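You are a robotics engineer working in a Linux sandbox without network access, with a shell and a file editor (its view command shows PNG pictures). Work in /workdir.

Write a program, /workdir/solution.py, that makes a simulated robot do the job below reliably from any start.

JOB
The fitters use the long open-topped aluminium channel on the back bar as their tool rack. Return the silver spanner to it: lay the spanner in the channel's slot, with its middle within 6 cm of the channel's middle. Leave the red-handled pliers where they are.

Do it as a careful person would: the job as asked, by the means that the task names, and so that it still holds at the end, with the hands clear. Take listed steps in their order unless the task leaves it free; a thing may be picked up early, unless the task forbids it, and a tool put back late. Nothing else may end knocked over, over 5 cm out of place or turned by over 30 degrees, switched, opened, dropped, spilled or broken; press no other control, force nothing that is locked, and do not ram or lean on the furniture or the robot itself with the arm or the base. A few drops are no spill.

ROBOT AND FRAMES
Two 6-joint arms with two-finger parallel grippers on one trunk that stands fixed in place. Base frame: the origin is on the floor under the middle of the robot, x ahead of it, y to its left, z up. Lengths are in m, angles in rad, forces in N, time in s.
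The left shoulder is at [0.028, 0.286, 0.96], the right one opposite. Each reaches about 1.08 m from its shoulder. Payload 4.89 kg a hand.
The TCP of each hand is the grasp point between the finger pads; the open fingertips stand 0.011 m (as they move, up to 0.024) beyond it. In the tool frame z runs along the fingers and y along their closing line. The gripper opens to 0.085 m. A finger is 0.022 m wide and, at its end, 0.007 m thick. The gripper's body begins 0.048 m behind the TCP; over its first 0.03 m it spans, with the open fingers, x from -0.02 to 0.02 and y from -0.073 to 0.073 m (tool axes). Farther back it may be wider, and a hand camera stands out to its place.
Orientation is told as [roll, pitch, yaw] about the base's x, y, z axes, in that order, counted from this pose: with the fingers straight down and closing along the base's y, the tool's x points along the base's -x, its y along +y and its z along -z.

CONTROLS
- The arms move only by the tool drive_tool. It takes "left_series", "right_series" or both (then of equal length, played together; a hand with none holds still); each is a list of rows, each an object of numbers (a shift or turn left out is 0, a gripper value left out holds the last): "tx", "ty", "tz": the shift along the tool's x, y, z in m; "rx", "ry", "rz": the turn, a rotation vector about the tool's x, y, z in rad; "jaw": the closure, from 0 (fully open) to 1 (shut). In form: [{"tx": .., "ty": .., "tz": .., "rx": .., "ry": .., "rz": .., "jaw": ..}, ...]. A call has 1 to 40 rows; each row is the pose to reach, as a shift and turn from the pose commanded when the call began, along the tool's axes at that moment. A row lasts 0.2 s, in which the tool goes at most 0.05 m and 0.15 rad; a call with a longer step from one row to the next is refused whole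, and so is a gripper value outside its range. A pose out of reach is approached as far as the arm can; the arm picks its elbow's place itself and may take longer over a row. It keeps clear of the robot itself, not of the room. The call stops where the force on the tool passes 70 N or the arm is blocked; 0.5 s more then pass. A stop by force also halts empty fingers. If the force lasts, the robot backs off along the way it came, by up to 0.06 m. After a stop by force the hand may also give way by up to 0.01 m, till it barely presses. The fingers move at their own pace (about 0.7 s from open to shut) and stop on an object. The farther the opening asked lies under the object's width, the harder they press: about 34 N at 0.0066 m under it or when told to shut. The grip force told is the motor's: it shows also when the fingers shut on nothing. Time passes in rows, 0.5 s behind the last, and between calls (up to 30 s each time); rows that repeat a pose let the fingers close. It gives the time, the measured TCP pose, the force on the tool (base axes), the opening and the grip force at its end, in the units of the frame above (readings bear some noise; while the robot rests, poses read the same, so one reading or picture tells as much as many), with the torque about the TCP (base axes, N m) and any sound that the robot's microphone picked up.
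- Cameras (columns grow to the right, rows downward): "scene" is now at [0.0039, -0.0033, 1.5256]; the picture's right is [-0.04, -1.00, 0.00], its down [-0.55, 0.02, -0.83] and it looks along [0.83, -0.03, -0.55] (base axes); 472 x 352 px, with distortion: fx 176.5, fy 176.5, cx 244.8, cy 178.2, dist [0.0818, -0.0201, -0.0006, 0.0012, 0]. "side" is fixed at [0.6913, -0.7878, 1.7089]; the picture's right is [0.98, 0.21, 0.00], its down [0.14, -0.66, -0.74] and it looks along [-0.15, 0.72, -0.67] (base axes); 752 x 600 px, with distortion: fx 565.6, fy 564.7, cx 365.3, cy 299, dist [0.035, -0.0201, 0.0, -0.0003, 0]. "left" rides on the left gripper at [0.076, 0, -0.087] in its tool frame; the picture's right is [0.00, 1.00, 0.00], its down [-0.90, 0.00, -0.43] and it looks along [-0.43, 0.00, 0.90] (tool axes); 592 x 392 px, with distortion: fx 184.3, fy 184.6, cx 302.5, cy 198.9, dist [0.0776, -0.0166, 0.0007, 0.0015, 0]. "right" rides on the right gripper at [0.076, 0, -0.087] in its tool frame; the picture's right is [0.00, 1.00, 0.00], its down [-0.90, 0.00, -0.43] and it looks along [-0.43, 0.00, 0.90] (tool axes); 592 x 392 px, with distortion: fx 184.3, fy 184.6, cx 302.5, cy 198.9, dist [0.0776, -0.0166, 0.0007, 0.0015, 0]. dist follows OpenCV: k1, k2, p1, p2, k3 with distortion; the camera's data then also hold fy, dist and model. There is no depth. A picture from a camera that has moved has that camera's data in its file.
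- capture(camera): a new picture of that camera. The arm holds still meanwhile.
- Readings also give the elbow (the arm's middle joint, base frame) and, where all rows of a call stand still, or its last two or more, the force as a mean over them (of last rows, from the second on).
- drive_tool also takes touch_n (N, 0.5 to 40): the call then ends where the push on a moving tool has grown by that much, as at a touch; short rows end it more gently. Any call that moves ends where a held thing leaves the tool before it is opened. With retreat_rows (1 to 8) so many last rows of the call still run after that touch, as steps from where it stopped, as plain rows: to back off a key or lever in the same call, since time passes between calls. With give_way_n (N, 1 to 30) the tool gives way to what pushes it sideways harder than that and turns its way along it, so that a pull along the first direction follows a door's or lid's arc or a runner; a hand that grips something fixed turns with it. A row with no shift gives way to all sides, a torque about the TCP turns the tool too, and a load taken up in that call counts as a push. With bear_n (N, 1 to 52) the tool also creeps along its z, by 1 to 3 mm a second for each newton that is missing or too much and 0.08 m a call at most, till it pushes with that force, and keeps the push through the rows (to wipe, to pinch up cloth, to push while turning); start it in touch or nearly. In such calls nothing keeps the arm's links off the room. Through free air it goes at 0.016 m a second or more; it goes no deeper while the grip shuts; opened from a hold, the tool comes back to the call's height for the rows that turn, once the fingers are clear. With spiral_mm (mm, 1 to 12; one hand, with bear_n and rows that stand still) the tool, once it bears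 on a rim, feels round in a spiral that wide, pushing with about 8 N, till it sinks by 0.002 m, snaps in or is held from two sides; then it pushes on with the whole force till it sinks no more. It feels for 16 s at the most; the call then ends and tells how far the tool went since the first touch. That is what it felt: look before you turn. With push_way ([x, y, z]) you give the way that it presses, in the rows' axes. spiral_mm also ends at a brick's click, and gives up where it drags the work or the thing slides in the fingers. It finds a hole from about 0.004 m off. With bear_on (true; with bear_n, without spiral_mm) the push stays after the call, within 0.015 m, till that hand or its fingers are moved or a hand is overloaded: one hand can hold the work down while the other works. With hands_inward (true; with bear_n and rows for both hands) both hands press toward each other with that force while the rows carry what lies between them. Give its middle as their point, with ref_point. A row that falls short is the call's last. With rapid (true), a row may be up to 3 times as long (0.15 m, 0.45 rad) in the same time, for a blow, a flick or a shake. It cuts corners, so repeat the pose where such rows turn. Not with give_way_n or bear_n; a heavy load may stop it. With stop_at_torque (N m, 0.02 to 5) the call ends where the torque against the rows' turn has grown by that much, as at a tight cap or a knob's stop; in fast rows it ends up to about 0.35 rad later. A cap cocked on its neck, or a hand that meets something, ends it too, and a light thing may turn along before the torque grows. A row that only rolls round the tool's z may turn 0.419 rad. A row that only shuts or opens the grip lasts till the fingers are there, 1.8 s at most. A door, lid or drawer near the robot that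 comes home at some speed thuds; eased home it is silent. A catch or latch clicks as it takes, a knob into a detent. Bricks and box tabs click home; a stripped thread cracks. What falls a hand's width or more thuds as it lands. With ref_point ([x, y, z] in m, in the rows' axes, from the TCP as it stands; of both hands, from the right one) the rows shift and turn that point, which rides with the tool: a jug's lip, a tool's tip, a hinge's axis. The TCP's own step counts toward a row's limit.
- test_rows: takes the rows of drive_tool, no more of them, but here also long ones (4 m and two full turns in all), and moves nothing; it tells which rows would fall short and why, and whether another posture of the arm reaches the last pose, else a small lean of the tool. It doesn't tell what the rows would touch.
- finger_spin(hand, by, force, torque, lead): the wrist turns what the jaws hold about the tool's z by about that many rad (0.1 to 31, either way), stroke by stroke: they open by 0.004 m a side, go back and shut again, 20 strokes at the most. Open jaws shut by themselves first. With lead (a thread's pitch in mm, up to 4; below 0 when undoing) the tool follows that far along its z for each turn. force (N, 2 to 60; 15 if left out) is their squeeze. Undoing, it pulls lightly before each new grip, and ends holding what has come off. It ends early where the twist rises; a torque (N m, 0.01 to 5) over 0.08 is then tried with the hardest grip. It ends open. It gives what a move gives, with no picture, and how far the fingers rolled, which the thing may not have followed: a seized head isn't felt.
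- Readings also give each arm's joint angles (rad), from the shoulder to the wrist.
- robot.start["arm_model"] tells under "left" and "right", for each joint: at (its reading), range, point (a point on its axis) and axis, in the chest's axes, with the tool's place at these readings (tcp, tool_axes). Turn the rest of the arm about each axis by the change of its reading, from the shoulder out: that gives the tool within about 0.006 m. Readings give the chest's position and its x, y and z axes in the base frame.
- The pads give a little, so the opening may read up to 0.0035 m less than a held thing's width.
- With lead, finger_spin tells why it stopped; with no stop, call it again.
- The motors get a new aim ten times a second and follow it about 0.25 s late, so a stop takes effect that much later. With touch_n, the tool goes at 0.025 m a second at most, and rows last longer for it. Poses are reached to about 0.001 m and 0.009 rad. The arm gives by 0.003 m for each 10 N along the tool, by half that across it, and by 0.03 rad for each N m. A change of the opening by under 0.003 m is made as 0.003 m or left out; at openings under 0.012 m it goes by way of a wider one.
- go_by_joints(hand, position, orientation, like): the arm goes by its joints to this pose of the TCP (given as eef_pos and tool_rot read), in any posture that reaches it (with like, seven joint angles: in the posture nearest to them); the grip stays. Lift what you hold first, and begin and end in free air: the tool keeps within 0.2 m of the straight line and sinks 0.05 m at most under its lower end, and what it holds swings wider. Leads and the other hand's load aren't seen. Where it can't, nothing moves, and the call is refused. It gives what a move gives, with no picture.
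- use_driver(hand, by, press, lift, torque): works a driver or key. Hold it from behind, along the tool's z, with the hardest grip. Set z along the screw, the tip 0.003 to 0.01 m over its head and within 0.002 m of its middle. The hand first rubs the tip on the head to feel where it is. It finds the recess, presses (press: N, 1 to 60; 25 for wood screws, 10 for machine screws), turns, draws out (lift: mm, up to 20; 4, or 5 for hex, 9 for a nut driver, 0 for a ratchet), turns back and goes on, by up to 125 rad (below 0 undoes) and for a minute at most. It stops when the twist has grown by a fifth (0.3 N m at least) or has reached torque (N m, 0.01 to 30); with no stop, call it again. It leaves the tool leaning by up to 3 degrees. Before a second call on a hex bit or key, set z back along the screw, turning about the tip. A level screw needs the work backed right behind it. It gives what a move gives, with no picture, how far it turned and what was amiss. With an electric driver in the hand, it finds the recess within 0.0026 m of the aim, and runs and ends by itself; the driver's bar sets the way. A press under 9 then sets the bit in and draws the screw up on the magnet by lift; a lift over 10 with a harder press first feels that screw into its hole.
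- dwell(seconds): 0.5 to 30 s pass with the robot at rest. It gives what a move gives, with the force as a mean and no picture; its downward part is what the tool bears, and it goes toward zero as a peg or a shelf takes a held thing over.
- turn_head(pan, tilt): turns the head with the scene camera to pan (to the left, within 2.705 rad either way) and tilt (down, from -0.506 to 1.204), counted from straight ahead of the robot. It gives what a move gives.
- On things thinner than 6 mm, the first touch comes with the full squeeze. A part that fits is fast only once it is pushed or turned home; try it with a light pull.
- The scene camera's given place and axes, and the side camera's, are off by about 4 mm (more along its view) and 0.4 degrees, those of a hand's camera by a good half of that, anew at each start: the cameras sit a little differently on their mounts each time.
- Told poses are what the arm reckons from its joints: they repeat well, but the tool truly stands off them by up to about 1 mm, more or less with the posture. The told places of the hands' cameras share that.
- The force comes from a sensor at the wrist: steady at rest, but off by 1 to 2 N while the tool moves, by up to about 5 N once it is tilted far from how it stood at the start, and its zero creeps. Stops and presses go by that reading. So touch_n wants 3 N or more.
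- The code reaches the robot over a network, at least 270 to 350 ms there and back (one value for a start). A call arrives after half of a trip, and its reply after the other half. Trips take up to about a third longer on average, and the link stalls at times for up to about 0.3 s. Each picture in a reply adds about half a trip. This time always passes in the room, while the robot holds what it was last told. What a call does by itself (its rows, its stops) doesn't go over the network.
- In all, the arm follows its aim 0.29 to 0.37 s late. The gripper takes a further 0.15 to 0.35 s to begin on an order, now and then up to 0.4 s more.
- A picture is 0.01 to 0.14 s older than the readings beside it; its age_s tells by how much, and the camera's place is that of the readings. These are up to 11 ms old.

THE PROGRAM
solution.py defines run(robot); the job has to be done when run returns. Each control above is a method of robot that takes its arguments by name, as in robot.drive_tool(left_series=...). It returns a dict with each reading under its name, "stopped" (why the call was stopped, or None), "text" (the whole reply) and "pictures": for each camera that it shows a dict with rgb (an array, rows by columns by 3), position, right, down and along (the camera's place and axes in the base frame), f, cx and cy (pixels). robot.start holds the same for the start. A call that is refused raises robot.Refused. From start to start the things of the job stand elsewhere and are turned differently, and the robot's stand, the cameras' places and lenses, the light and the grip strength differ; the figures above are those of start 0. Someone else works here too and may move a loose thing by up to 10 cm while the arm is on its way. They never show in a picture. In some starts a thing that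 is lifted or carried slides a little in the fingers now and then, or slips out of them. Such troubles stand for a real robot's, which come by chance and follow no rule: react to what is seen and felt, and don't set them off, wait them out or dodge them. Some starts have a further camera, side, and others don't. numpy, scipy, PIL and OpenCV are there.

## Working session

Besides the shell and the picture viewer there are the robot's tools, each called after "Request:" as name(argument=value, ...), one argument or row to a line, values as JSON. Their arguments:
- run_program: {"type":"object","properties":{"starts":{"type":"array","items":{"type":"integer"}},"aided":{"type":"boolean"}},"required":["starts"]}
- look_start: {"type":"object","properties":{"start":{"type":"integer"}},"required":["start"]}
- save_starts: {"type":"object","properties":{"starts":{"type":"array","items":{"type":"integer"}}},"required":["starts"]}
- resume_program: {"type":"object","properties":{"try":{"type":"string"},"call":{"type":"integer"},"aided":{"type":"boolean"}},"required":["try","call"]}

Start 0 reads:
time_s: 0.0
left_eef_pos: [0.4327, 0.1933, 1.2614]
left_tool_rot: [-0.002, 0.0, 0.0]
left_wrist_force: [0.0, 0.0, 0.0]
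left_moment: [0.0, 0.0, 0.0]
left_opening: 0.0851
left_grip_force: 0.1
left_joint angles: [0.234, -0.134, 0.0, 1.389, 1.253, 1.569, 0.234]
left_elbow: [0.0031, 0.426, 1.3811]
right_eef_pos: [0.3645, -0.1309, 1.3252]
right_tool_rot: [0.002, -0.002, 0.002]
right_wrist_force: [0.0, 0.0, 0.0]
right_moment: [0.0, 0.0, 0.0]
right_opening: 0.0851
right_grip_force: 0.1
right_joint angles: [0.435, -0.113, 0.0, 1.194, 1.082, 1.571, 0.433]
right_elbow: [0.0131, -0.4339, 1.382]
chest position: [-0.0002, -0.0, 0.96]
chest axes: [[1.0, 0.0, 0.0], [0.0, 1.0, 0.0], [0.0, 0.0, 1.0]]
head pan, tilt: [-0.037, 0.583]
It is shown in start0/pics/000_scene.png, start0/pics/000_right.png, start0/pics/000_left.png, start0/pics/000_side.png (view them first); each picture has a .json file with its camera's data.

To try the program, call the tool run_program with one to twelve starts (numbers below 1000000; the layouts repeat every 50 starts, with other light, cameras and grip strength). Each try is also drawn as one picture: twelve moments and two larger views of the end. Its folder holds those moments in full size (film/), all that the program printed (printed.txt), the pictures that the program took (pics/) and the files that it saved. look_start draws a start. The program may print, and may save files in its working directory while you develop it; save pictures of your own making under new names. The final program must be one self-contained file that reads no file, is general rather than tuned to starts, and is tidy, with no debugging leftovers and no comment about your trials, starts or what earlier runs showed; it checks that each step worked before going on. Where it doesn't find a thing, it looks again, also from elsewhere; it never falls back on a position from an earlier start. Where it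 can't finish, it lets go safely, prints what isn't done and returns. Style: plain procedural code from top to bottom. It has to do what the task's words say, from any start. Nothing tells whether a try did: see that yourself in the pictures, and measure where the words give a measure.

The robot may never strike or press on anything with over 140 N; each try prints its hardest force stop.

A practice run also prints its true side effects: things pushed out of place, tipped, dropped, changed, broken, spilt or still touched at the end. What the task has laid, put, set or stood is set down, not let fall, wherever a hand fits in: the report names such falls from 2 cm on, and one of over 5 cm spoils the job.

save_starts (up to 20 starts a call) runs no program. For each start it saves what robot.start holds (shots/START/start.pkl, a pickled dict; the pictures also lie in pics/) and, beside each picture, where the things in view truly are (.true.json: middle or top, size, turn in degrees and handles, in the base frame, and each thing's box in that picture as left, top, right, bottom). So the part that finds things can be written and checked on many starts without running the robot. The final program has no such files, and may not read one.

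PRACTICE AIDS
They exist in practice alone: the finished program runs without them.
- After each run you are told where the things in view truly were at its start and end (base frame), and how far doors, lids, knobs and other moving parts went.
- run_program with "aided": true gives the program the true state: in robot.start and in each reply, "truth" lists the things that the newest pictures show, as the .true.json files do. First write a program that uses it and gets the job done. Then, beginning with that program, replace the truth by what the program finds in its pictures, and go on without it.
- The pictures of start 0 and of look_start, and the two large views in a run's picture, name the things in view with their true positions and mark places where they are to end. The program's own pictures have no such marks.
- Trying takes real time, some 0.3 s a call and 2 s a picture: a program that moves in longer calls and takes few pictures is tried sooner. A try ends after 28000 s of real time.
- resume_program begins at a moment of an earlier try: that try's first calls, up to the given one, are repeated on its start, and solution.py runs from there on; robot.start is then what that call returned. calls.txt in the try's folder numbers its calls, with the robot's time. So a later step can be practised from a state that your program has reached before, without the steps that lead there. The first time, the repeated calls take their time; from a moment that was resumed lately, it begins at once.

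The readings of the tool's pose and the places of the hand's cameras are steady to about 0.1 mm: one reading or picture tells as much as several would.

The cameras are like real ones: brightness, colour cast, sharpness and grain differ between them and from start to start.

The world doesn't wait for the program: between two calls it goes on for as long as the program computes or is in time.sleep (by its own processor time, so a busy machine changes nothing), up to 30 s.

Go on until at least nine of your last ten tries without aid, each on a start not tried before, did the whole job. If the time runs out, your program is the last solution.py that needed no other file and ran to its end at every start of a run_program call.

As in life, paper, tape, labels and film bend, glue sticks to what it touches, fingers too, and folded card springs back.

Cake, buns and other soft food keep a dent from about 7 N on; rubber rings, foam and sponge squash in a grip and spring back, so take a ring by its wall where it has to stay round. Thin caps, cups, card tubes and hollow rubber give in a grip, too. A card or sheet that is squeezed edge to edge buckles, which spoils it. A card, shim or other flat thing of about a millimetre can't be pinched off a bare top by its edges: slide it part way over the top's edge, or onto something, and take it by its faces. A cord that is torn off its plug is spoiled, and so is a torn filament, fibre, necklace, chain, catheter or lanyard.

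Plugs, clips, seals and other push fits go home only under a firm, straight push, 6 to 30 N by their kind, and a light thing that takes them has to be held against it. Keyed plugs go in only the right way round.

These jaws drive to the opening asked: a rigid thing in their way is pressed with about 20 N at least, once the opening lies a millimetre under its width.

```bash
cd /workdir; ls -laR . | head -50; cat start0/pics/*.json
```

```text
.:
total 16
drwxr-xr-x  4 agent agent 4096 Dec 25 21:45 .
drwxr-xr-x 22 root  root  4096 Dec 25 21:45 ..
drwxr-xr-x  2 agent agent 4096 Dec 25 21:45 pics
drwxr-xr-x  3 agent agent 4096 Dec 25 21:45 start0

./pics:
total 8
drwxr-xr-x 2 agent agent 4096 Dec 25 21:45 .
drwxr-xr-x 4 agent agent 4096 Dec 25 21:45 ..

./start0:
total 12
drwxr-xr-x 3 agent agent 4096 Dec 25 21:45 .
drwxr-xr-x 4 agent agent 4096 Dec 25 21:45 ..
drwxr-xr-x 2 agent agent 4096 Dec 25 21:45 pics

./start0/pics:
total 1536
drwxr-xr-x 2 agent agent   4096 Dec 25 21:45 .
drwxr-xr-x 3 agent agent   4096 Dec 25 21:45 ..
-rw-r--r-- 1 agent agent    274 Jan  1  1970 000_left.json
-rw-r--r-- 1 agent agent 312298 Jan  1  1970 000_left.png
-rw-r--r-- 1 agent agent    273 Jan  1  1970 000_right.json
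-rw-r--r-- 1 agent agent 294084 Jan  1  1970 000_right.png
-rw-r--r-- 1 agent agent    278 Jan  1  1970 000_scene.json
-rw-r--r-- 1 agent agent 238896 Jan  1  1970 000_scene.png
-rw-r--r-- 1 agent agent    271 Jan  1  1970 000_side.json
-rw-r--r-- 1 agent agent 694529 Jan  1  1970 000_side.png
{"position": [0.3573, 0.193, 1.3477], "right": [0.0008, 1.0, -0.0008], "down": [0.9024, -0.0003, 0.4309], "along": [0.4309, -0.0011, -0.9024], "f": 184.3, "cx": 302.5, "cy": 198.9, "fy": 184.6, "dist": [0.0776, -0.0166, 0.0007, 0.0015, 0], "model": "radial", "age_s": 0.023}{"position": [0.2897, -0.1308, 1.4111], "right": [-0.0014, 1.0, 0.0018], "down": [0.9014, 0.0005, 0.4331], "along": [0.4331, 0.0022, -0.9014], "f": 184.3, "cx": 302.5, "cy": 198.9, "fy": 184.6, "dist": [0.0776, -0.0166, 0.0007, 0.0015, 0], "model": "radial", "age_s": 0.04}{"position": [0.0039, -0.0033, 1.5256], "right": [-0.036, -0.9994, 0.0], "down": [-0.5505, 0.0198, -0.8346], "along": [0.8341, -0.0301, -0.5509], "f": 176.5, "cx": 244.8, "cy": 178.2, "fy": 176.5, "dist": [0.0818, -0.0201, -0.0006, 0.0012, 0], "model": "radial", "age_s": 0.037}{"position": [0.6913, -0.7878, 1.7089], "right": [0.9782, 0.2078, 0.0], "down": [0.14, -0.6589, -0.7391], "along": [-0.1536, 0.7229, -0.6736], "f": 565.6, "cx": 365.3, "cy": 299.0, "fy": 564.7, "dist": [0.035, -0.0201, 0.0, -0.0003, 0], "model": "radial", "age_s": 0.028}
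```

View /workdir/start0/pics/000_scene.png

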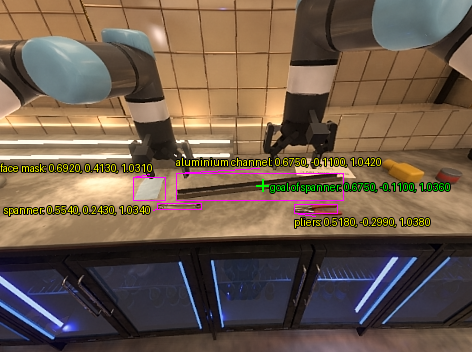

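View /workdir/start0/pics/000_side.png

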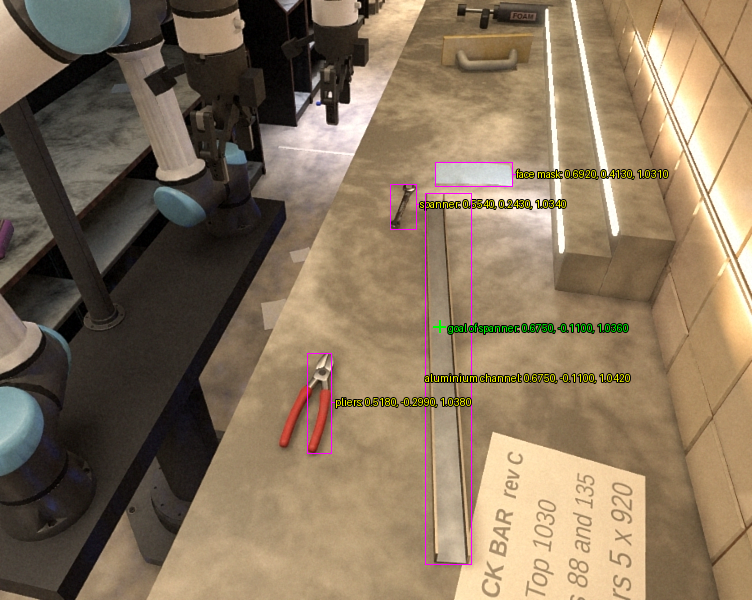

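View /workdir/start0/pics/000_left.png

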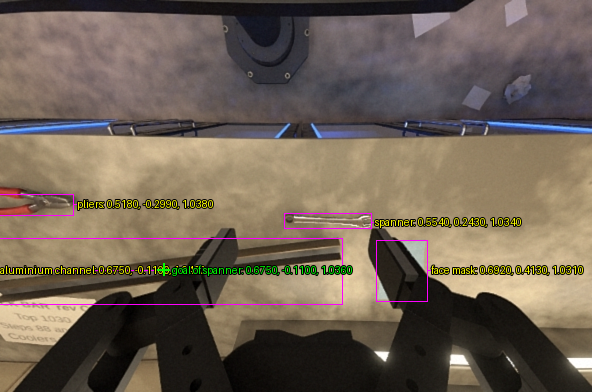

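View /workdir/start0/pics/000_right.png

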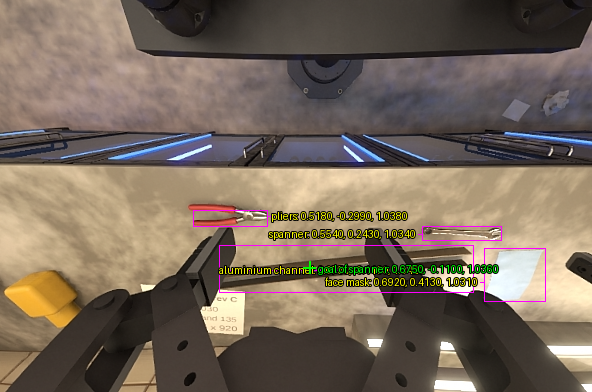

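Request:
save_starts(
  starts=[0,1,2,3,4,5,6,7,8,9,10,11,12,13,14,15,16,17,18,19],
)

```text
shots/0: start.pkl, pics/000_scene.true.json, pics/000_right.true.json, pics/000_left.true.json, pics/000_side.true.json
shots/1: start.pkl, pics/000_scene.true.json, pics/000_right.true.json, pics/000_left.true.json, pics/000_side.true.json
shots/2: start.pkl, pics/000_scene.true.json, pics/000_right.true.json, pics/000_left.true.json, pics/000_side.true.json
shots/3: start.pkl, pics/000_scene.true.json, pics/000_right.true.json, pics/000_left.true.json, pics/000_side.true.json
shots/4: start.pkl, pics/000_scene.true.json, pics/000_right.true.json, pics/000_left.true.json, pics/000_side.true.json
shots/5: start.pkl, pics/000_scene.true.json, pics/000_right.true.json, pics/000_left.true.json, pics/000_side.true.json
shots/6: start.pkl, pics/000_scene.true.json, pics/000_right.true.json, pics/000_left.true.json, pics/000_side.true.json
shots/7: start.pkl, pics/000_scene.true.json, pics/000_right.true.json, pics/000_left.true.json, pics/000_side.true.json
shots/8: start.pkl, pics/000_scene.true.json, pics/000_right.true.json, pics/000_left.true.json, pics/000_side.true.json
shots/9: start.pkl, pics/000_scene.true.json, pics/000_right.true.json, pics/000_left.true.json, pics/000_side.true.json
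shots/10: start.pkl, pics/000_scene.true.json, pics/000_right.true.json, pics/000_left.true.json, pics/000_side.true.json
shots/11: start.pkl, pics/000_scene.true.json, pics/000_right.true.json, pics/000_left.true.json, pics/000_side.true.json
shots/12: start.pkl, pics/000_scene.true.json, pics/000_right.true.json, pics/000_left.true.json, pics/000_side.true.json
shots/13: start.pkl, pics/000_scene.true.json, pics/000_right.true.json, pics/000_left.true.json, pics/000_side.true.json
shots/14: start.pkl, pics/000_scene.true.json, pics/000_right.true.json, pics/000_left.true.json, pics/000_side.true.json
shots/15: start.pkl, pics/000_scene.true.json, pics/000_right.true.json, pics/000_left.true.json, pics/000_side.true.json
shots/16: start.pkl, pics/000_scene.true.json, pics/000_right.true.json, pics/000_left.true.json, pics/000_side.true.json
shots/17: start.pkl, pics/000_scene.true.json, pics/000_right.true.json, pics/000_left.true.json, pics/000_side.true.json
shots/18: start.pkl, pics/000_scene.true.json, pics/000_right.true.json, pics/000_left.true.json, pics/000_side.true.json
shots/19: start.pkl, pics/000_scene.true.json, pics/000_right.true.json, pics/000_left.true.json, pics/000_side.true.json
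```

```bash
cd /workdir; ls -R shots | head -40; nproc; free -g; python3 -c "import cv2, scipy, numpy; print(cv2.__version__, scipy.__version__, numpy.__version__)"; pip list 2>/dev/null
```

```text
shots:
0
1
10
11
12
13
14
15
16
17
18
19
2
3
4
5
6
7
8
9

shots/0:
pics
start.pkl

shots/0/pics:
000_left.json
000_left.png
000_left.true.json
000_right.json
000_right.png
000_right.true.json
000_scene.json
000_scene.png
000_scene.true.json
000_side.json
000_side.png
000_side.true.json

2
               total        used        free      shared  buff/cache   available
Mem:               3           0           3           0           0           3
Swap:              0           0           0
4.12.0 1.16.1 2.3.5
```

```bash
cd /workdir; cat shots/0/pics/000_side.true.json; echo; python3 -c "
import pickle, numpy as np
s=pickle.load(open('shots/0/start.pkl','rb'))
for k,v in s.items():
    if k=='pictures':
        for c,p in v.items():
            print(c,{a:(b if a!='rgb' else b.shape) for a,b in p.items()})
    else: print(repr(k),':',v)
"
```

```text
{"time_s": 0.0, "things": [{"name": "spanner", "centre": [0.554, 0.243, 1.034], "size": [0.174, 0.03, 0.009], "yaw": 87.0, "tilt": 1, "foot_top_z": [1.028, 1.039], "handles": [[0.555, 0.244, 1.034]], "box": [390, 184, 416, 229]}, {"name": "aluminium channel", "centre": [0.675, -0.11, 1.042], "size": [0.04, 0.77, 0.024], "yaw": 8.0, "tilt": 0, "foot_top_z": [1.03, 1.054], "box": [425, 193, 471, 564]}, {"name": "pliers", "centre": [0.518, -0.299, 1.038], "size": [0.173, 0.04, 0.016], "yaw": 90.0, "tilt": 1, "foot_top_z": [1.028, 1.047], "handles": [[0.51, -0.339, 1.037]], "box": [307, 353, 331, 453]}, {"name": "face mask", "centre": [0.692, 0.413, 1.031], "corners": [[0.774, 0.47, 1.031], [0.602, 0.445, 1.032], [0.611, 0.352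, 1.031], [0.783, 0.376, 1.031]], "top_z": 1.032, "own_corners": [[0.611, 0.352, 1.031], [0.783, 0.376, 1.031], [0.774, 0.47, 1.031], [0.602, 0.445, 1.032]], "lies_open": 1.0, "box": [435, 162, 512, 186]}]}
'stopped' : None
'text' : time_s: 0.0
left_eef_pos: [0.4327, 0.1933, 1.2614]
left_tool_rot: [-0.002, 0.0, 0.0]
left_wrist_force: [0.0, 0.0, 0.0]
left_moment: [0.0, 0.0, 0.0]
left_opening: 0.0851
left_grip_force: 0.1
left_joint angles: [0.234, -0.134, 0.0, 1.389, 1.253, 1.569, 0.234]
left_elbow: [0.0031, 0.426, 1.3811]
right_eef_pos: [0.3645, -0.1309, 1.3252]
right_tool_rot: [0.002, -0.002, 0.002]
right_wrist_force: [0.0, 0.0, 0.0]
right_moment: [0.0, 0.0, 0.0]
right_opening: 0.0851
right_grip_force: 0.1
right_joint angles: [0.435, -0.113, 0.0, 1.194, 1.082, 1.571, 0.433]
right_elbow: [0.0131, -0.4339, 1.382]
chest position: [-0.0002, -0.0, 0.96]
chest axes: [[1.0, 0.0, 0.0], [0.0, 1.0, 0.0], [0.0, 0.0, 1.0]]
head pan, tilt: [-0.037, 0.583]
'time_s' : 0.0
'left_eef_pos' : [0.4327, 0.1933, 1.2614]
'left_tool_rot' : [-0.002, 0.0, 0.0]
'left_wrist_force' : [0.0, 0.0, 0.0]
'left_moment' : [0.0, 0.0, 0.0]
'left_opening' : 0.0851
'left_grip_force' : 0.1
'left_joint angles' : [0.234, -0.134, 0.0, 1.389, 1.253, 1.569, 0.234]
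'left_elbow' : [0.0031, 0.426, 1.3811]
'right_eef_pos' : [0.3645, -0.1309, 1.3252]
'right_tool_rot' : [0.002, -0.002, 0.002]
'right_wrist_force' : [0.0, 0.0, 0.0]
'right_moment' : [0.0, 0.0, 0.0]
'right_opening' : 0.0851
'right_grip_force' : 0.1
'right_joint angles' : [0.435, -0.113, 0.0, 1.194, 1.082, 1.571, 0.433]
'right_elbow' : [0.0131, -0.4339, 1.382]
'chest position' : [-0.0002, -0.0, 0.96]
'chest axes' : [[1.0, 0.0, 0.0], [0.0, 1.0, 0.0], [0.0, 0.0, 1.0]]
'head pan, tilt' : [-0.037, 0.583]
scene {'position': array([ 0.0039, -0.0033,  1.5256]), 'right': array([-0.036 , -0.9994,  0.    ]), 'down': array([-0.5505,  0.0198, -0.8346]), 'along': array([ 0.8341, -0.0301, -0.5509]), 'f': 176.5, 'cx': 244.8, 'cy': 178.2, 'fy': 176.5, 'dist': array([ 0.0818, -0.0201, -0.0006,  0.0012,  0.    ]), 'model': 'radial', 'age_s': 0.037, 'rgb': (352, 472, 3)}
right {'position': array([ 0.2897, -0.1308,  1.4111]), 'right': array([-0.0014,  1.    ,  0.0018]), 'down': array([9.014e-01, 5.000e-04, 4.331e-01]), 'along': array([ 0.4331,  0.0022, -0.9014]), 'f': 184.3, 'cx': 302.5, 'cy': 198.9, 'fy': 184.6, 'dist': array([ 0.0776, -0.0166,  0.0007,  0.0015,  0.    ]), 'model': 'radial', 'age_s': 0.04, 'rgb': (392, 592, 3)}
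left {'position': array([0.3573, 0.193 , 1.3477]), 'right': array([ 8.e-04,  1.e+00, -8.e-04]), 'down': array([ 9.024e-01, -3.000e-04,  4.309e-01]), 'along': array([ 0.4309, -0.0011, -0.9024]), 'f': 184.3, 'cx': 302.5, 'cy': 198.9, 'fy': 184.6, 'dist': array([ 0.0776, -0.0166,  0.0007,  0.0015,  0.    ]), 'model': 'radial', 'age_s': 0.023, 'rgb': (392, 592, 3)}
side {'position': array([ 0.6913, -0.7878,  1.7089]), 'right': array([0.9782, 0.2078, 0.    ]), 'down': array([ 0.14  , -0.6589, -0.7391]), 'along': array([-0.1536,  0.7229, -0.6736]), 'f': 565.6, 'cx': 365.3, 'cy': 299.0, 'fy': 564.7, 'dist': array([ 0.035 , -0.0201,  0.    , -0.0003,  0.    ]), 'model': 'radial', 'age_s': 0.028, 'rgb': (600, 752, 3)}
'arm_model' : {'left': {'at': [0.23335, -0.13491, 0.0, 1.38858, 1.25332, 1.56957, 0.23335], 'range': [[-2.96706, 2.96706], [-1.65806, 1.95477], [0.0, 0.0], [0.03491, 2.86234], [-1.15192, 4.76475], [-2.96706, 2.96706], [-3.05433, 3.05433]], 'point': [[0.06, 0.42, 0.0], [0.0281, 0.2857, 0.0], [0.0281, 0.2857, 0.0], [0.0028, 0.4264, 0.4211], [0.3652, 0.3403, 0.5433], [0.3358, 0.2167, 0.5433], [0.433, 0.1935, 0.4433]], 'axis': [[0.0, 0.0, -1.0], [0.2312, 0.9729, 0.0], [0.0, 0.0, 0.0], [0.2312, 0.9729, 0.0], [-0.2312, -0.9729, 0.0], [0.9729, -0.2312, -0.0004], [0.0007, 0.0011, 1.0]], 'slides': [False, False, False, False, False, False, False], 'tcp': [0.4329, 0.1933, 0.3013], 'tool_axes': [[-1.0, -0.0001, 0.0007], [-0.0001, 1.0, -0.0011], [-0.0007, -0.0011, -1.0]]}, 'right': {'at': [0.43459, -0.11397, 0.0, 1.19415, 1.0821, 1.57045, 0.43214], 'range': [[-2.96706, 2.96706], [-1.65806, 1.95477], [0.0, 0.0], [0.03491, 2.86234], [-1.15192, 4.76475], [-2.96706, 2.96706], [-3.05433, 3.05433]], 'point': [[0.06, -0.42, 0.0], [0.0019, -0.2948, 0.0], [0.0019, -0.2948, 0.0], [0.0132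, -0.434, 0.4222], [0.3269, -0.2884, 0.6069], [0.2734, -0.1732, 0.6069], [0.3643, -0.131, 0.5071]], 'axis': [[0.0, 0.0, 1.0], [-0.421, 0.9071, 0.0], [0.0, 0.0, 0.0], [-0.421, 0.9071, 0.0], [0.421, -0.9071, 0.0], [-0.9071, -0.421, -0.0019], [0.0016, 0.0011, -1.0]], 'slides': [False, False, False, False, False, False, False], 'tcp': [0.3645, -0.1309, 0.3651], 'tool_axes': [[-1.0, -0.0024, -0.0016], [-0.0024, 1.0, 0.0011], [0.0016, 0.0011, -1.0]]}}
```

```bash
cd /workdir; python3 -c "
import json,glob,pickle
for i in range(20):
    d={}
    for f in glob.glob(f'shots/{i}/pics/*.true.json'):
        j=json.load(open(f))
        if i==0 and 'scene' in f: print(type(j))
        for t in (j if isinstance(j,list) else j.get('things',j)):
            d[t['name']]=t
    s=pickle.load(open(f'shots/{i}/start.pkl','rb'))
    print(i,s['left_eef_pos'],s['right_eef_pos'],s['chest position'] if 'chest position' in s else '')
    for n,t in d.items(): print('   ',{k:v for k,v in t.items() if k!='box'})
"
```

```text
<class 'dict'>
0 [0.4327, 0.1933, 1.2614] [0.3645, -0.1309, 1.3252] [-0.0002, -0.0, 0.96]
    {'name': 'spanner', 'centre': [0.554, 0.243, 1.034], 'size': [0.174, 0.03, 0.009], 'yaw': 87.0, 'tilt': 1, 'foot_top_z': [1.028, 1.039], 'handles': [[0.555, 0.244, 1.034]]}
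    {'name': 'aluminium channel', 'centre': [0.675, -0.11, 1.042], 'size': [0.04, 0.77, 0.024], 'yaw': 8.0, 'tilt': 0, 'foot_top_z': [1.03, 1.054]}
    {'name': 'pliers', 'centre': [0.518, -0.299, 1.038], 'size': [0.173, 0.04, 0.016], 'yaw': 90.0, 'tilt': 1, 'foot_top_z': [1.028, 1.047], 'handles': [[0.51, -0.339, 1.037]]}
    {'name': 'face mask', 'centre': [0.692, 0.413, 1.031], 'corners': [[0.774, 0.47, 1.031], [0.602, 0.445, 1.032], [0.611, 0.352, 1.031], [0.783, 0.376, 1.031]], 'top_z': 1.032, 'own_corners': [[0.611, 0.352, 1.031], [0.783, 0.376, 1.031], [0.774, 0.47, 1.031], [0.602, 0.445, 1.032]], 'lies_open': 1.0}
1 [0.3742, 0.1009, 1.2505] [0.3733, -0.2923, 1.3258] [0.0, -0.0, 0.9601]
    {'name': 'spanner', 'centre': [0.54, -0.059, 1.034], 'size': [0.174, 0.03, 0.009], 'yaw': -68.0, 'tilt': 1, 'foot_top_z': [1.028, 1.039], 'handles': [[0.54, -0.06, 1.034]]}
    {'name': 'aluminium channel', 'centre': [0.675, -0.16, 1.042], 'size': [0.04, 0.77, 0.024], 'yaw': 8.0, 'tilt': 0, 'foot_top_z': [1.03, 1.054]}
    {'name': 'pliers', 'centre': [0.518, -0.349, 1.038], 'size': [0.173, 0.04, 0.016], 'yaw': 90.0, 'tilt': 1, 'foot_top_z': [1.028, 1.047], 'handles': [[0.51, -0.389, 1.037]]}
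2 [0.3738, 0.1047, 1.2752] [0.4657, -0.3122, 1.2322] [0.0, 0.0001, 0.9598]
    {'name': 'spanner', 'centre': [0.531, -0.058, 1.034], 'size': [0.174, 0.03, 0.009], 'yaw': -92.0, 'tilt': 1, 'foot_top_z': [1.028, 1.039], 'handles': [[0.53, -0.059, 1.034]]}
    {'name': 'aluminium channel', 'centre': [0.675, -0.06, 1.042], 'size': [0.04, 0.77, 0.024], 'yaw': 8.0, 'tilt': 0, 'foot_top_z': [1.03, 1.054]}
    {'name': 'pliers', 'centre': [0.518, -0.249, 1.038], 'size': [0.173, 0.04, 0.016], 'yaw': 90.0, 'tilt': 1, 'foot_top_z': [1.028, 1.047], 'handles': [[0.51, -0.289, 1.037]]}
    {'name': 'drawing sheet', 'centre': [0.85, -0.4, 1.03], 'corners': [[0.77, -0.247, 1.031], [0.732, -0.525, 1.03], [0.93, -0.553, 1.03], [0.968, -0.275, 1.031]], 'top_z': 1.031, 'own_corners': [[0.93, -0.553, 1.03], [0.968, -0.275, 1.031], [0.77, -0.247, 1.031], [0.732, -0.525, 1.03]], 'lies_open': 1.0}
3 [0.3397, 0.1878, 1.3342] [0.3541, -0.1578, 1.308] [-0.0, -0.0001, 0.96]
    {'name': 'spanner', 'centre': [0.539, 0.131, 1.034], 'size': [0.174, 0.03, 0.009], 'yaw': 114.0, 'tilt': 1, 'foot_top_z': [1.028, 1.039], 'handles': [[0.539, 0.132, 1.034]]}
    {'name': 'aluminium channel', 'centre': [0.675, -0.11, 1.042], 'size': [0.04, 0.77, 0.024], 'yaw': 8.0, 'tilt': 0, 'foot_top_z': [1.03, 1.054]}
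    {'name': 'pliers', 'centre': [0.518, -0.299, 1.038], 'size': [0.173, 0.04, 0.016], 'yaw': 90.0, 'tilt': 1, 'foot_top_z': [1.028, 1.047], 'handles': [[0.51, -0.339, 1.037]]}
4 [0.4965, 0.4184, 1.2437] [0.3784, -0.0871, 1.2407] [0.0, 0.0, 0.9599]
    {'name': 'spanner', 'centre': [0.52, 0.311, 1.034], 'size': [0.174, 0.03, 0.009], 'yaw': -86.0, 'tilt': 1, 'foot_top_z': [1.028, 1.039], 'handles': [[0.519, 0.31, 1.034]]}
    {'name': 'aluminium channel', 'centre': [0.675, -0.06, 1.042], 'size': [0.04, 0.77, 0.024], 'yaw': 8.0, 'tilt': 0, 'foot_top_z': [1.03, 1.054]}
    {'name': 'face mask', 'centre': [0.692, 0.463, 1.031], 'corners': [[0.774, 0.52, 1.031], [0.602, 0.495, 1.032], [0.611, 0.402, 1.031], [0.783, 0.426, 1.031]], 'top_z': 1.032, 'own_corners': [[0.611, 0.402, 1.031], [0.783, 0.426, 1.031], [0.774, 0.52, 1.031], [0.602, 0.495, 1.032]], 'lies_open': 1.0}
    {'name': 'pliers', 'centre': [0.518, -0.249, 1.038], 'size': [0.173, 0.04, 0.016], 'yaw': 90.0, 'tilt': 1, 'foot_top_z': [1.028, 1.047], 'handles': [[0.51, -0.289, 1.037]]}
5 [0.3293, 0.2062, 1.3137] [0.3815, -0.0707, 1.2645] [-0.0, 0.0001, 0.9602]
    {'name': 'spanner', 'centre': [0.496, 0.273, 1.034], 'size': [0.174, 0.03, 0.009], 'yaw': -173.0, 'tilt': 1, 'foot_top_z': [1.028, 1.039], 'handles': [[0.495, 0.274, 1.034]]}
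    {'name': 'aluminium channel', 'centre': [0.675, -0.06, 1.042], 'size': [0.04, 0.77, 0.024], 'yaw': 8.0, 'tilt': 0, 'foot_top_z': [1.03, 1.054]}
    {'name': 'pliers', 'centre': [0.518, -0.249, 1.038], 'size': [0.173, 0.04, 0.016], 'yaw': 90.0, 'tilt': 1, 'foot_top_z': [1.028, 1.047], 'handles': [[0.51, -0.289, 1.037]]}
6 [0.4274, 0.2058, 1.2735] [0.5228, -0.2009, 1.2092] [-0.0001, 0.0, 0.96]
    {'name': 'spanner', 'centre': [0.583, 0.139, 1.034], 'size': [0.174, 0.03, 0.009], 'yaw': 110.0, 'tilt': 1, 'foot_top_z': [1.028, 1.039], 'handles': [[0.583, 0.14, 1.034]]}
    {'name': 'aluminium channel', 'centre': [0.825, -0.16, 1.042], 'size': [0.04, 0.77, 0.024], 'yaw': 8.0, 'tilt': 0, 'foot_top_z': [1.03, 1.054]}
    {'name': 'pliers', 'centre': [0.668, -0.349, 1.038], 'size': [0.173, 0.04, 0.016], 'yaw': 90.0, 'tilt': 1, 'foot_top_z': [1.028, 1.047], 'handles': [[0.66, -0.389, 1.037]]}
7 [0.3699, 0.1167, 1.2584] [0.3635, -0.135, 1.3169] [0.0, -0.0, 0.9601]
    {'name': 'spanner', 'centre': [0.675, 0.162, 1.034], 'size': [0.174, 0.03, 0.009], 'yaw': 82.0, 'tilt': 1, 'foot_top_z': [1.028, 1.039], 'handles': [[0.676, 0.163, 1.034]]}
    {'name': 'aluminium channel', 'centre': [0.875, -0.21, 1.042], 'size': [0.04, 0.77, 0.024], 'yaw': 8.0, 'tilt': 0, 'foot_top_z': [1.03, 1.054]}
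8 [0.3403, 0.1866, 1.2968] [0.4654, -0.0907, 1.2091] [0.0001, 0.0001, 0.9602]
    {'name': 'spanner', 'centre': [0.578, 0.238, 1.034], 'size': [0.174, 0.03, 0.009], 'yaw': 71.0, 'tilt': 1, 'foot_top_z': [1.028, 1.039], 'handles': [[0.579, 0.238, 1.034]]}
    {'name': 'aluminium channel', 'centre': [0.725, -0.06, 1.042], 'size': [0.04, 0.77, 0.024], 'yaw': 8.0, 'tilt': 0, 'foot_top_z': [1.03, 1.054]}
    {'name': 'pliers', 'centre': [0.568, -0.249, 1.038], 'size': [0.173, 0.04, 0.016], 'yaw': 90.0, 'tilt': 1, 'foot_top_z': [1.028, 1.047], 'handles': [[0.56, -0.289, 1.037]]}
9 [0.4475, 0.1571, 1.2428] [0.4151, -0.2289, 1.2617] [0.0, -0.0, 0.9601]
    {'name': 'spanner', 'centre': [0.528, -0.069, 1.034], 'size': [0.174, 0.03, 0.009], 'yaw': 81.0, 'tilt': 1, 'foot_top_z': [1.028, 1.039], 'handles': [[0.529, -0.068, 1.034]]}
    {'name': 'aluminium channel', 'centre': [0.675, -0.11, 1.042], 'size': [0.04, 0.77, 0.024], 'yaw': 8.0, 'tilt': 0, 'foot_top_z': [1.03, 1.054]}
    {'name': 'pliers', 'centre': [0.518, -0.299, 1.038], 'size': [0.173, 0.04, 0.016], 'yaw': 90.0, 'tilt': 1, 'foot_top_z': [1.028, 1.047], 'handles': [[0.51, -0.339, 1.037]]}
    {'name': 'face mask', 'centre': [0.692, 0.413, 1.031], 'corners': [[0.774, 0.47, 1.031], [0.602, 0.445, 1.032], [0.611, 0.352, 1.031], [0.783, 0.376, 1.031]], 'top_z': 1.032, 'own_corners': [[0.611, 0.352, 1.031], [0.783, 0.376, 1.031], [0.774, 0.47, 1.031], [0.602, 0.445, 1.032]], 'lies_open': 1.0}
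10 [0.3829, 0.0629, 1.2088] [0.3888, -0.2722, 1.2843] [-0.0, -0.0001, 0.9601]
    {'name': 'spanner', 'centre': [0.532, -0.062, 1.034], 'size': [0.174, 0.03, 0.009], 'yaw': -133.0, 'tilt': 1, 'foot_top_z': [1.028, 1.039], 'handles': [[0.531, -0.062, 1.034]]}
    {'name': 'aluminium channel', 'centre': [0.725, -0.16, 1.042], 'size': [0.04, 0.77, 0.024], 'yaw': 8.0, 'tilt': 0, 'foot_top_z': [1.03, 1.054]}
    {'name': 'pliers', 'centre': [0.568, -0.349, 1.038], 'size': [0.173, 0.04, 0.016], 'yaw': 90.0, 'tilt': 1, 'foot_top_z': [1.028, 1.047], 'handles': [[0.56, -0.389, 1.037]]}
11 [0.3677, 0.2995, 1.3393] [0.3841, -0.0549, 1.2766] [0.0001, 0.0001, 0.9602]
    {'name': 'spanner', 'centre': [0.472, 0.283, 1.034], 'size': [0.174, 0.03, 0.009], 'yaw': -129.0, 'tilt': 1, 'foot_top_z': [1.028, 1.039], 'handles': [[0.471, 0.283, 1.034]]}
    {'name': 'aluminium channel', 'centre': [0.675, -0.06, 1.042], 'size': [0.04, 0.77, 0.024], 'yaw': 8.0, 'tilt': 0, 'foot_top_z': [1.03, 1.054]}
    {'name': 'pliers', 'centre': [0.518, -0.249, 1.038], 'size': [0.173, 0.04, 0.016], 'yaw': 90.0, 'tilt': 1, 'foot_top_z': [1.028, 1.047], 'handles': [[0.51, -0.289, 1.037]]}
12 [0.3492, 0.1694, 1.3174] [0.3609, -0.1427, 1.3136] [0.0001, 0.0, 0.9599]
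    {'name': 'spanner', 'centre': [0.533, 0.138, 1.034], 'size': [0.174, 0.03, 0.009], 'yaw': 111.0, 'tilt': 1, 'foot_top_z': [1.028, 1.039], 'handles': [[0.533, 0.139, 1.034]]}
    {'name': 'aluminium channel', 'centre': [0.725, -0.16, 1.042], 'size': [0.04, 0.77, 0.024], 'yaw': 8.0, 'tilt': 0, 'foot_top_z': [1.03, 1.054]}
    {'name': 'pliers', 'centre': [0.568, -0.349, 1.038], 'size': [0.173, 0.04, 0.016], 'yaw': 90.0, 'tilt': 1, 'foot_top_z': [1.028, 1.047], 'handles': [[0.56, -0.389, 1.037]]}
13 [0.3631, 0.1364, 1.2643] [0.4293, -0.2016, 1.2646] [0.0001, 0.0, 0.9601]
    {'name': 'spanner', 'centre': [0.44, 0.044, 1.034], 'size': [0.174, 0.03, 0.009], 'yaw': -96.0, 'tilt': 1, 'foot_top_z': [1.028, 1.039], 'handles': [[0.439, 0.043, 1.034]]}
    {'name': 'aluminium channel', 'centre': [0.675, -0.11, 1.042], 'size': [0.04, 0.77, 0.024], 'yaw': 8.0, 'tilt': 0, 'foot_top_z': [1.03, 1.054]}
    {'name': 'pliers', 'centre': [0.518, -0.299, 1.038], 'size': [0.173, 0.04, 0.016], 'yaw': 90.0, 'tilt': 1, 'foot_top_z': [1.028, 1.047], 'handles': [[0.51, -0.339, 1.037]]}
14 [0.4537, 0.3293, 1.2634] [0.3722, -0.1099, 1.3137] [0.0001, -0.0001, 0.96]
    {'name': 'spanner', 'centre': [0.574, 0.248, 1.034], 'size': [0.174, 0.03, 0.009], 'yaw': -75.0, 'tilt': 1, 'foot_top_z': [1.028, 1.039], 'handles': [[0.574, 0.247, 1.034]]}
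    {'name': 'aluminium channel', 'centre': [0.725, -0.06, 1.042], 'size': [0.04, 0.77, 0.024], 'yaw': 8.0, 'tilt': 0, 'foot_top_z': [1.03, 1.054]}
    {'name': 'pliers', 'centre': [0.568, -0.249, 1.038], 'size': [0.173, 0.04, 0.016], 'yaw': 90.0, 'tilt': 1, 'foot_top_z': [1.028, 1.047], 'handles': [[0.56, -0.289, 1.037]]}
    {'name': 'face mask', 'centre': [0.742, 0.463, 1.031], 'corners': [[0.824, 0.52, 1.031], [0.652, 0.495, 1.032], [0.661, 0.402, 1.031], [0.833, 0.426, 1.031]], 'top_z': 1.032, 'own_corners': [[0.661, 0.402, 1.031], [0.833, 0.426, 1.031], [0.824, 0.52, 1.031], [0.652, 0.495, 1.032]], 'lies_open': 1.0}
15 [0.477, 0.2945, 1.2633] [0.3873, -0.0314, 1.2421] [-0.0, -0.0001, 0.9601]
    {'name': 'spanner', 'centre': [0.497, 0.336, 1.034], 'size': [0.174, 0.03, 0.009], 'yaw': 94.0, 'tilt': 1, 'foot_top_z': [1.028, 1.039], 'handles': [[0.498, 0.337, 1.034]]}
    {'name': 'aluminium channel', 'centre': [0.725, -0.06, 1.042], 'size': [0.04, 0.77, 0.024], 'yaw': 8.0, 'tilt': 0, 'foot_top_z': [1.03, 1.054]}
    {'name': 'pliers', 'centre': [0.568, -0.249, 1.038], 'size': [0.173, 0.04, 0.016], 'yaw': 90.0, 'tilt': 1, 'foot_top_z': [1.028, 1.047], 'handles': [[0.56, -0.289, 1.037]]}
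    {'name': 'face mask', 'centre': [0.742, 0.463, 1.031], 'corners': [[0.824, 0.52, 1.031], [0.652, 0.495, 1.032], [0.661, 0.402, 1.031], [0.833, 0.426, 1.031]], 'top_z': 1.032, 'own_corners': [[0.661, 0.402, 1.031], [0.833, 0.426, 1.031], [0.824, 0.52, 1.031], [0.652, 0.495, 1.032]], 'lies_open': 1.0}
16 [0.345, 0.1772, 1.3321] [0.3537, -0.1596, 1.3053] [0.0, 0.0002, 0.96]
    {'name': 'spanner', 'centre': [0.545, 0.171, 1.034], 'size': [0.174, 0.03, 0.009], 'yaw': -71.0, 'tilt': 1, 'foot_top_z': [1.028, 1.039], 'handles': [[0.545, 0.17, 1.034]]}
    {'name': 'aluminium channel', 'centre': [0.675, -0.16, 1.042], 'size': [0.04, 0.77, 0.024], 'yaw': 8.0, 'tilt': 0, 'foot_top_z': [1.03, 1.054]}
    {'name': 'pliers', 'centre': [0.518, -0.349, 1.038], 'size': [0.173, 0.04, 0.016], 'yaw': 90.0, 'tilt': 1, 'foot_top_z': [1.028, 1.047], 'handles': [[0.51, -0.389, 1.037]]}
17 [0.3592, 0.1467, 1.3132] [0.4519, -0.1447, 1.2356] [-0.0, -0.0, 0.96]
    {'name': 'spanner', 'centre': [0.485, 0.128, 1.034], 'size': [0.174, 0.03, 0.009], 'yaw': -96.0, 'tilt': 1, 'foot_top_z': [1.028, 1.039], 'handles': [[0.484, 0.127, 1.034]]}
    {'name': 'aluminium channel', 'centre': [0.675, -0.11, 1.042], 'size': [0.04, 0.77, 0.024], 'yaw': 8.0, 'tilt': 0, 'foot_top_z': [1.03, 1.054]}
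    {'name': 'pliers', 'centre': [0.518, -0.299, 1.038], 'size': [0.173, 0.04, 0.016], 'yaw': 90.0, 'tilt': 1, 'foot_top_z': [1.028, 1.047], 'handles': [[0.51, -0.339, 1.037]]}
18 [0.3797, 0.0772, 1.2937] [0.47, -0.3051, 1.2323] [0.0, 0.0, 0.9599]
    {'name': 'spanner', 'centre': [0.5, -0.068, 1.034], 'size': [0.174, 0.03, 0.009], 'yaw': -46.0, 'tilt': 1, 'foot_top_z': [1.028, 1.039], 'handles': [[0.5, -0.069, 1.034]]}
    {'name': 'aluminium channel', 'centre': [0.675, -0.16, 1.042], 'size': [0.04, 0.77, 0.024], 'yaw': 8.0, 'tilt': 0, 'foot_top_z': [1.03, 1.054]}
    {'name': 'pliers', 'centre': [0.518, -0.349, 1.038], 'size': [0.173, 0.04, 0.016], 'yaw': 90.0, 'tilt': 1, 'foot_top_z': [1.028, 1.047], 'handles': [[0.51, -0.389, 1.037]]}
19 [0.3698, 0.1172, 1.286] [0.4679, -0.3088, 1.2439] [0.0, 0.0002, 0.9599]
    {'name': 'spanner', 'centre': [0.528, -0.114, 1.034], 'size': [0.174, 0.03, 0.009], 'yaw': 113.0, 'tilt': 1, 'foot_top_z': [1.028, 1.039], 'handles': [[0.528, -0.113, 1.034]]}
    {'name': 'aluminium channel', 'centre': [0.675, -0.11, 1.042], 'size': [0.04, 0.77, 0.024], 'yaw': 8.0, 'tilt': 0, 'foot_top_z': [1.03, 1.054]}
    {'name': 'pliers', 'centre': [0.518, -0.299, 1.038], 'size': [0.173, 0.04, 0.016], 'yaw': 90.0, 'tilt': 1, 'foot_top_z': [1.028, 1.047], 'handles': [[0.51, -0.339, 1.037]]}
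```

```bash
cd /workdir; mkdir -p dev view; cat > dev/mont.py <<'E'
import sys, cv2, numpy as np
def mont(files, out, cols, scale=1.0, labels=None):
    ims=[cv2.imread(f) if isinstance(f,str) else f for f in files]
    ims=[cv2.resize(i,None,fx=scale,fy=scale,interpolation=cv2.INTER_AREA if scale<1 else cv2.INTER_CUBIC) for i in ims]
    h=max(i.shape[0] for i in ims); w=max(i.shape[1] for i in ims)
    rows=(len(ims)+cols-1)//cols
    M=np.zeros((rows*h,cols*w,3),np.uint8)
    for k,i in enumerate(ims):
        if i.ndim==2: i=cv2.cvtColor(i,cv2.COLOR_GRAY2BGR)
        M[k//cols*h:k//cols*h+i.shape[0],k%cols*w:k%cols*w+i.shape[1]]=i
        if labels: cv2.putText(M,str(labels[k]),(k%cols*w+4,k//cols*h+16),0,0.55,(0,255,0),1)
    cv2.imwrite(out,M)
E
python3 -c "
import sys; sys.path.insert(0,'dev')
from mont import mont
mont([f'shots/{i}/pics/000_scene.png' for i in range(12)],'view/m_scene.png',4,1.0,list(range(12)))
mont([f'shots/{i}/pics/000_left.png' for i in range(9)],'view/m_left.png',3,1.0,list(range(9)))
mont([f'shots/{i}/pics/000_side.png' for i in range(12)],'view/m_side.png',4,0.62,list(range(12)))
"
```

```text
(no output)
```

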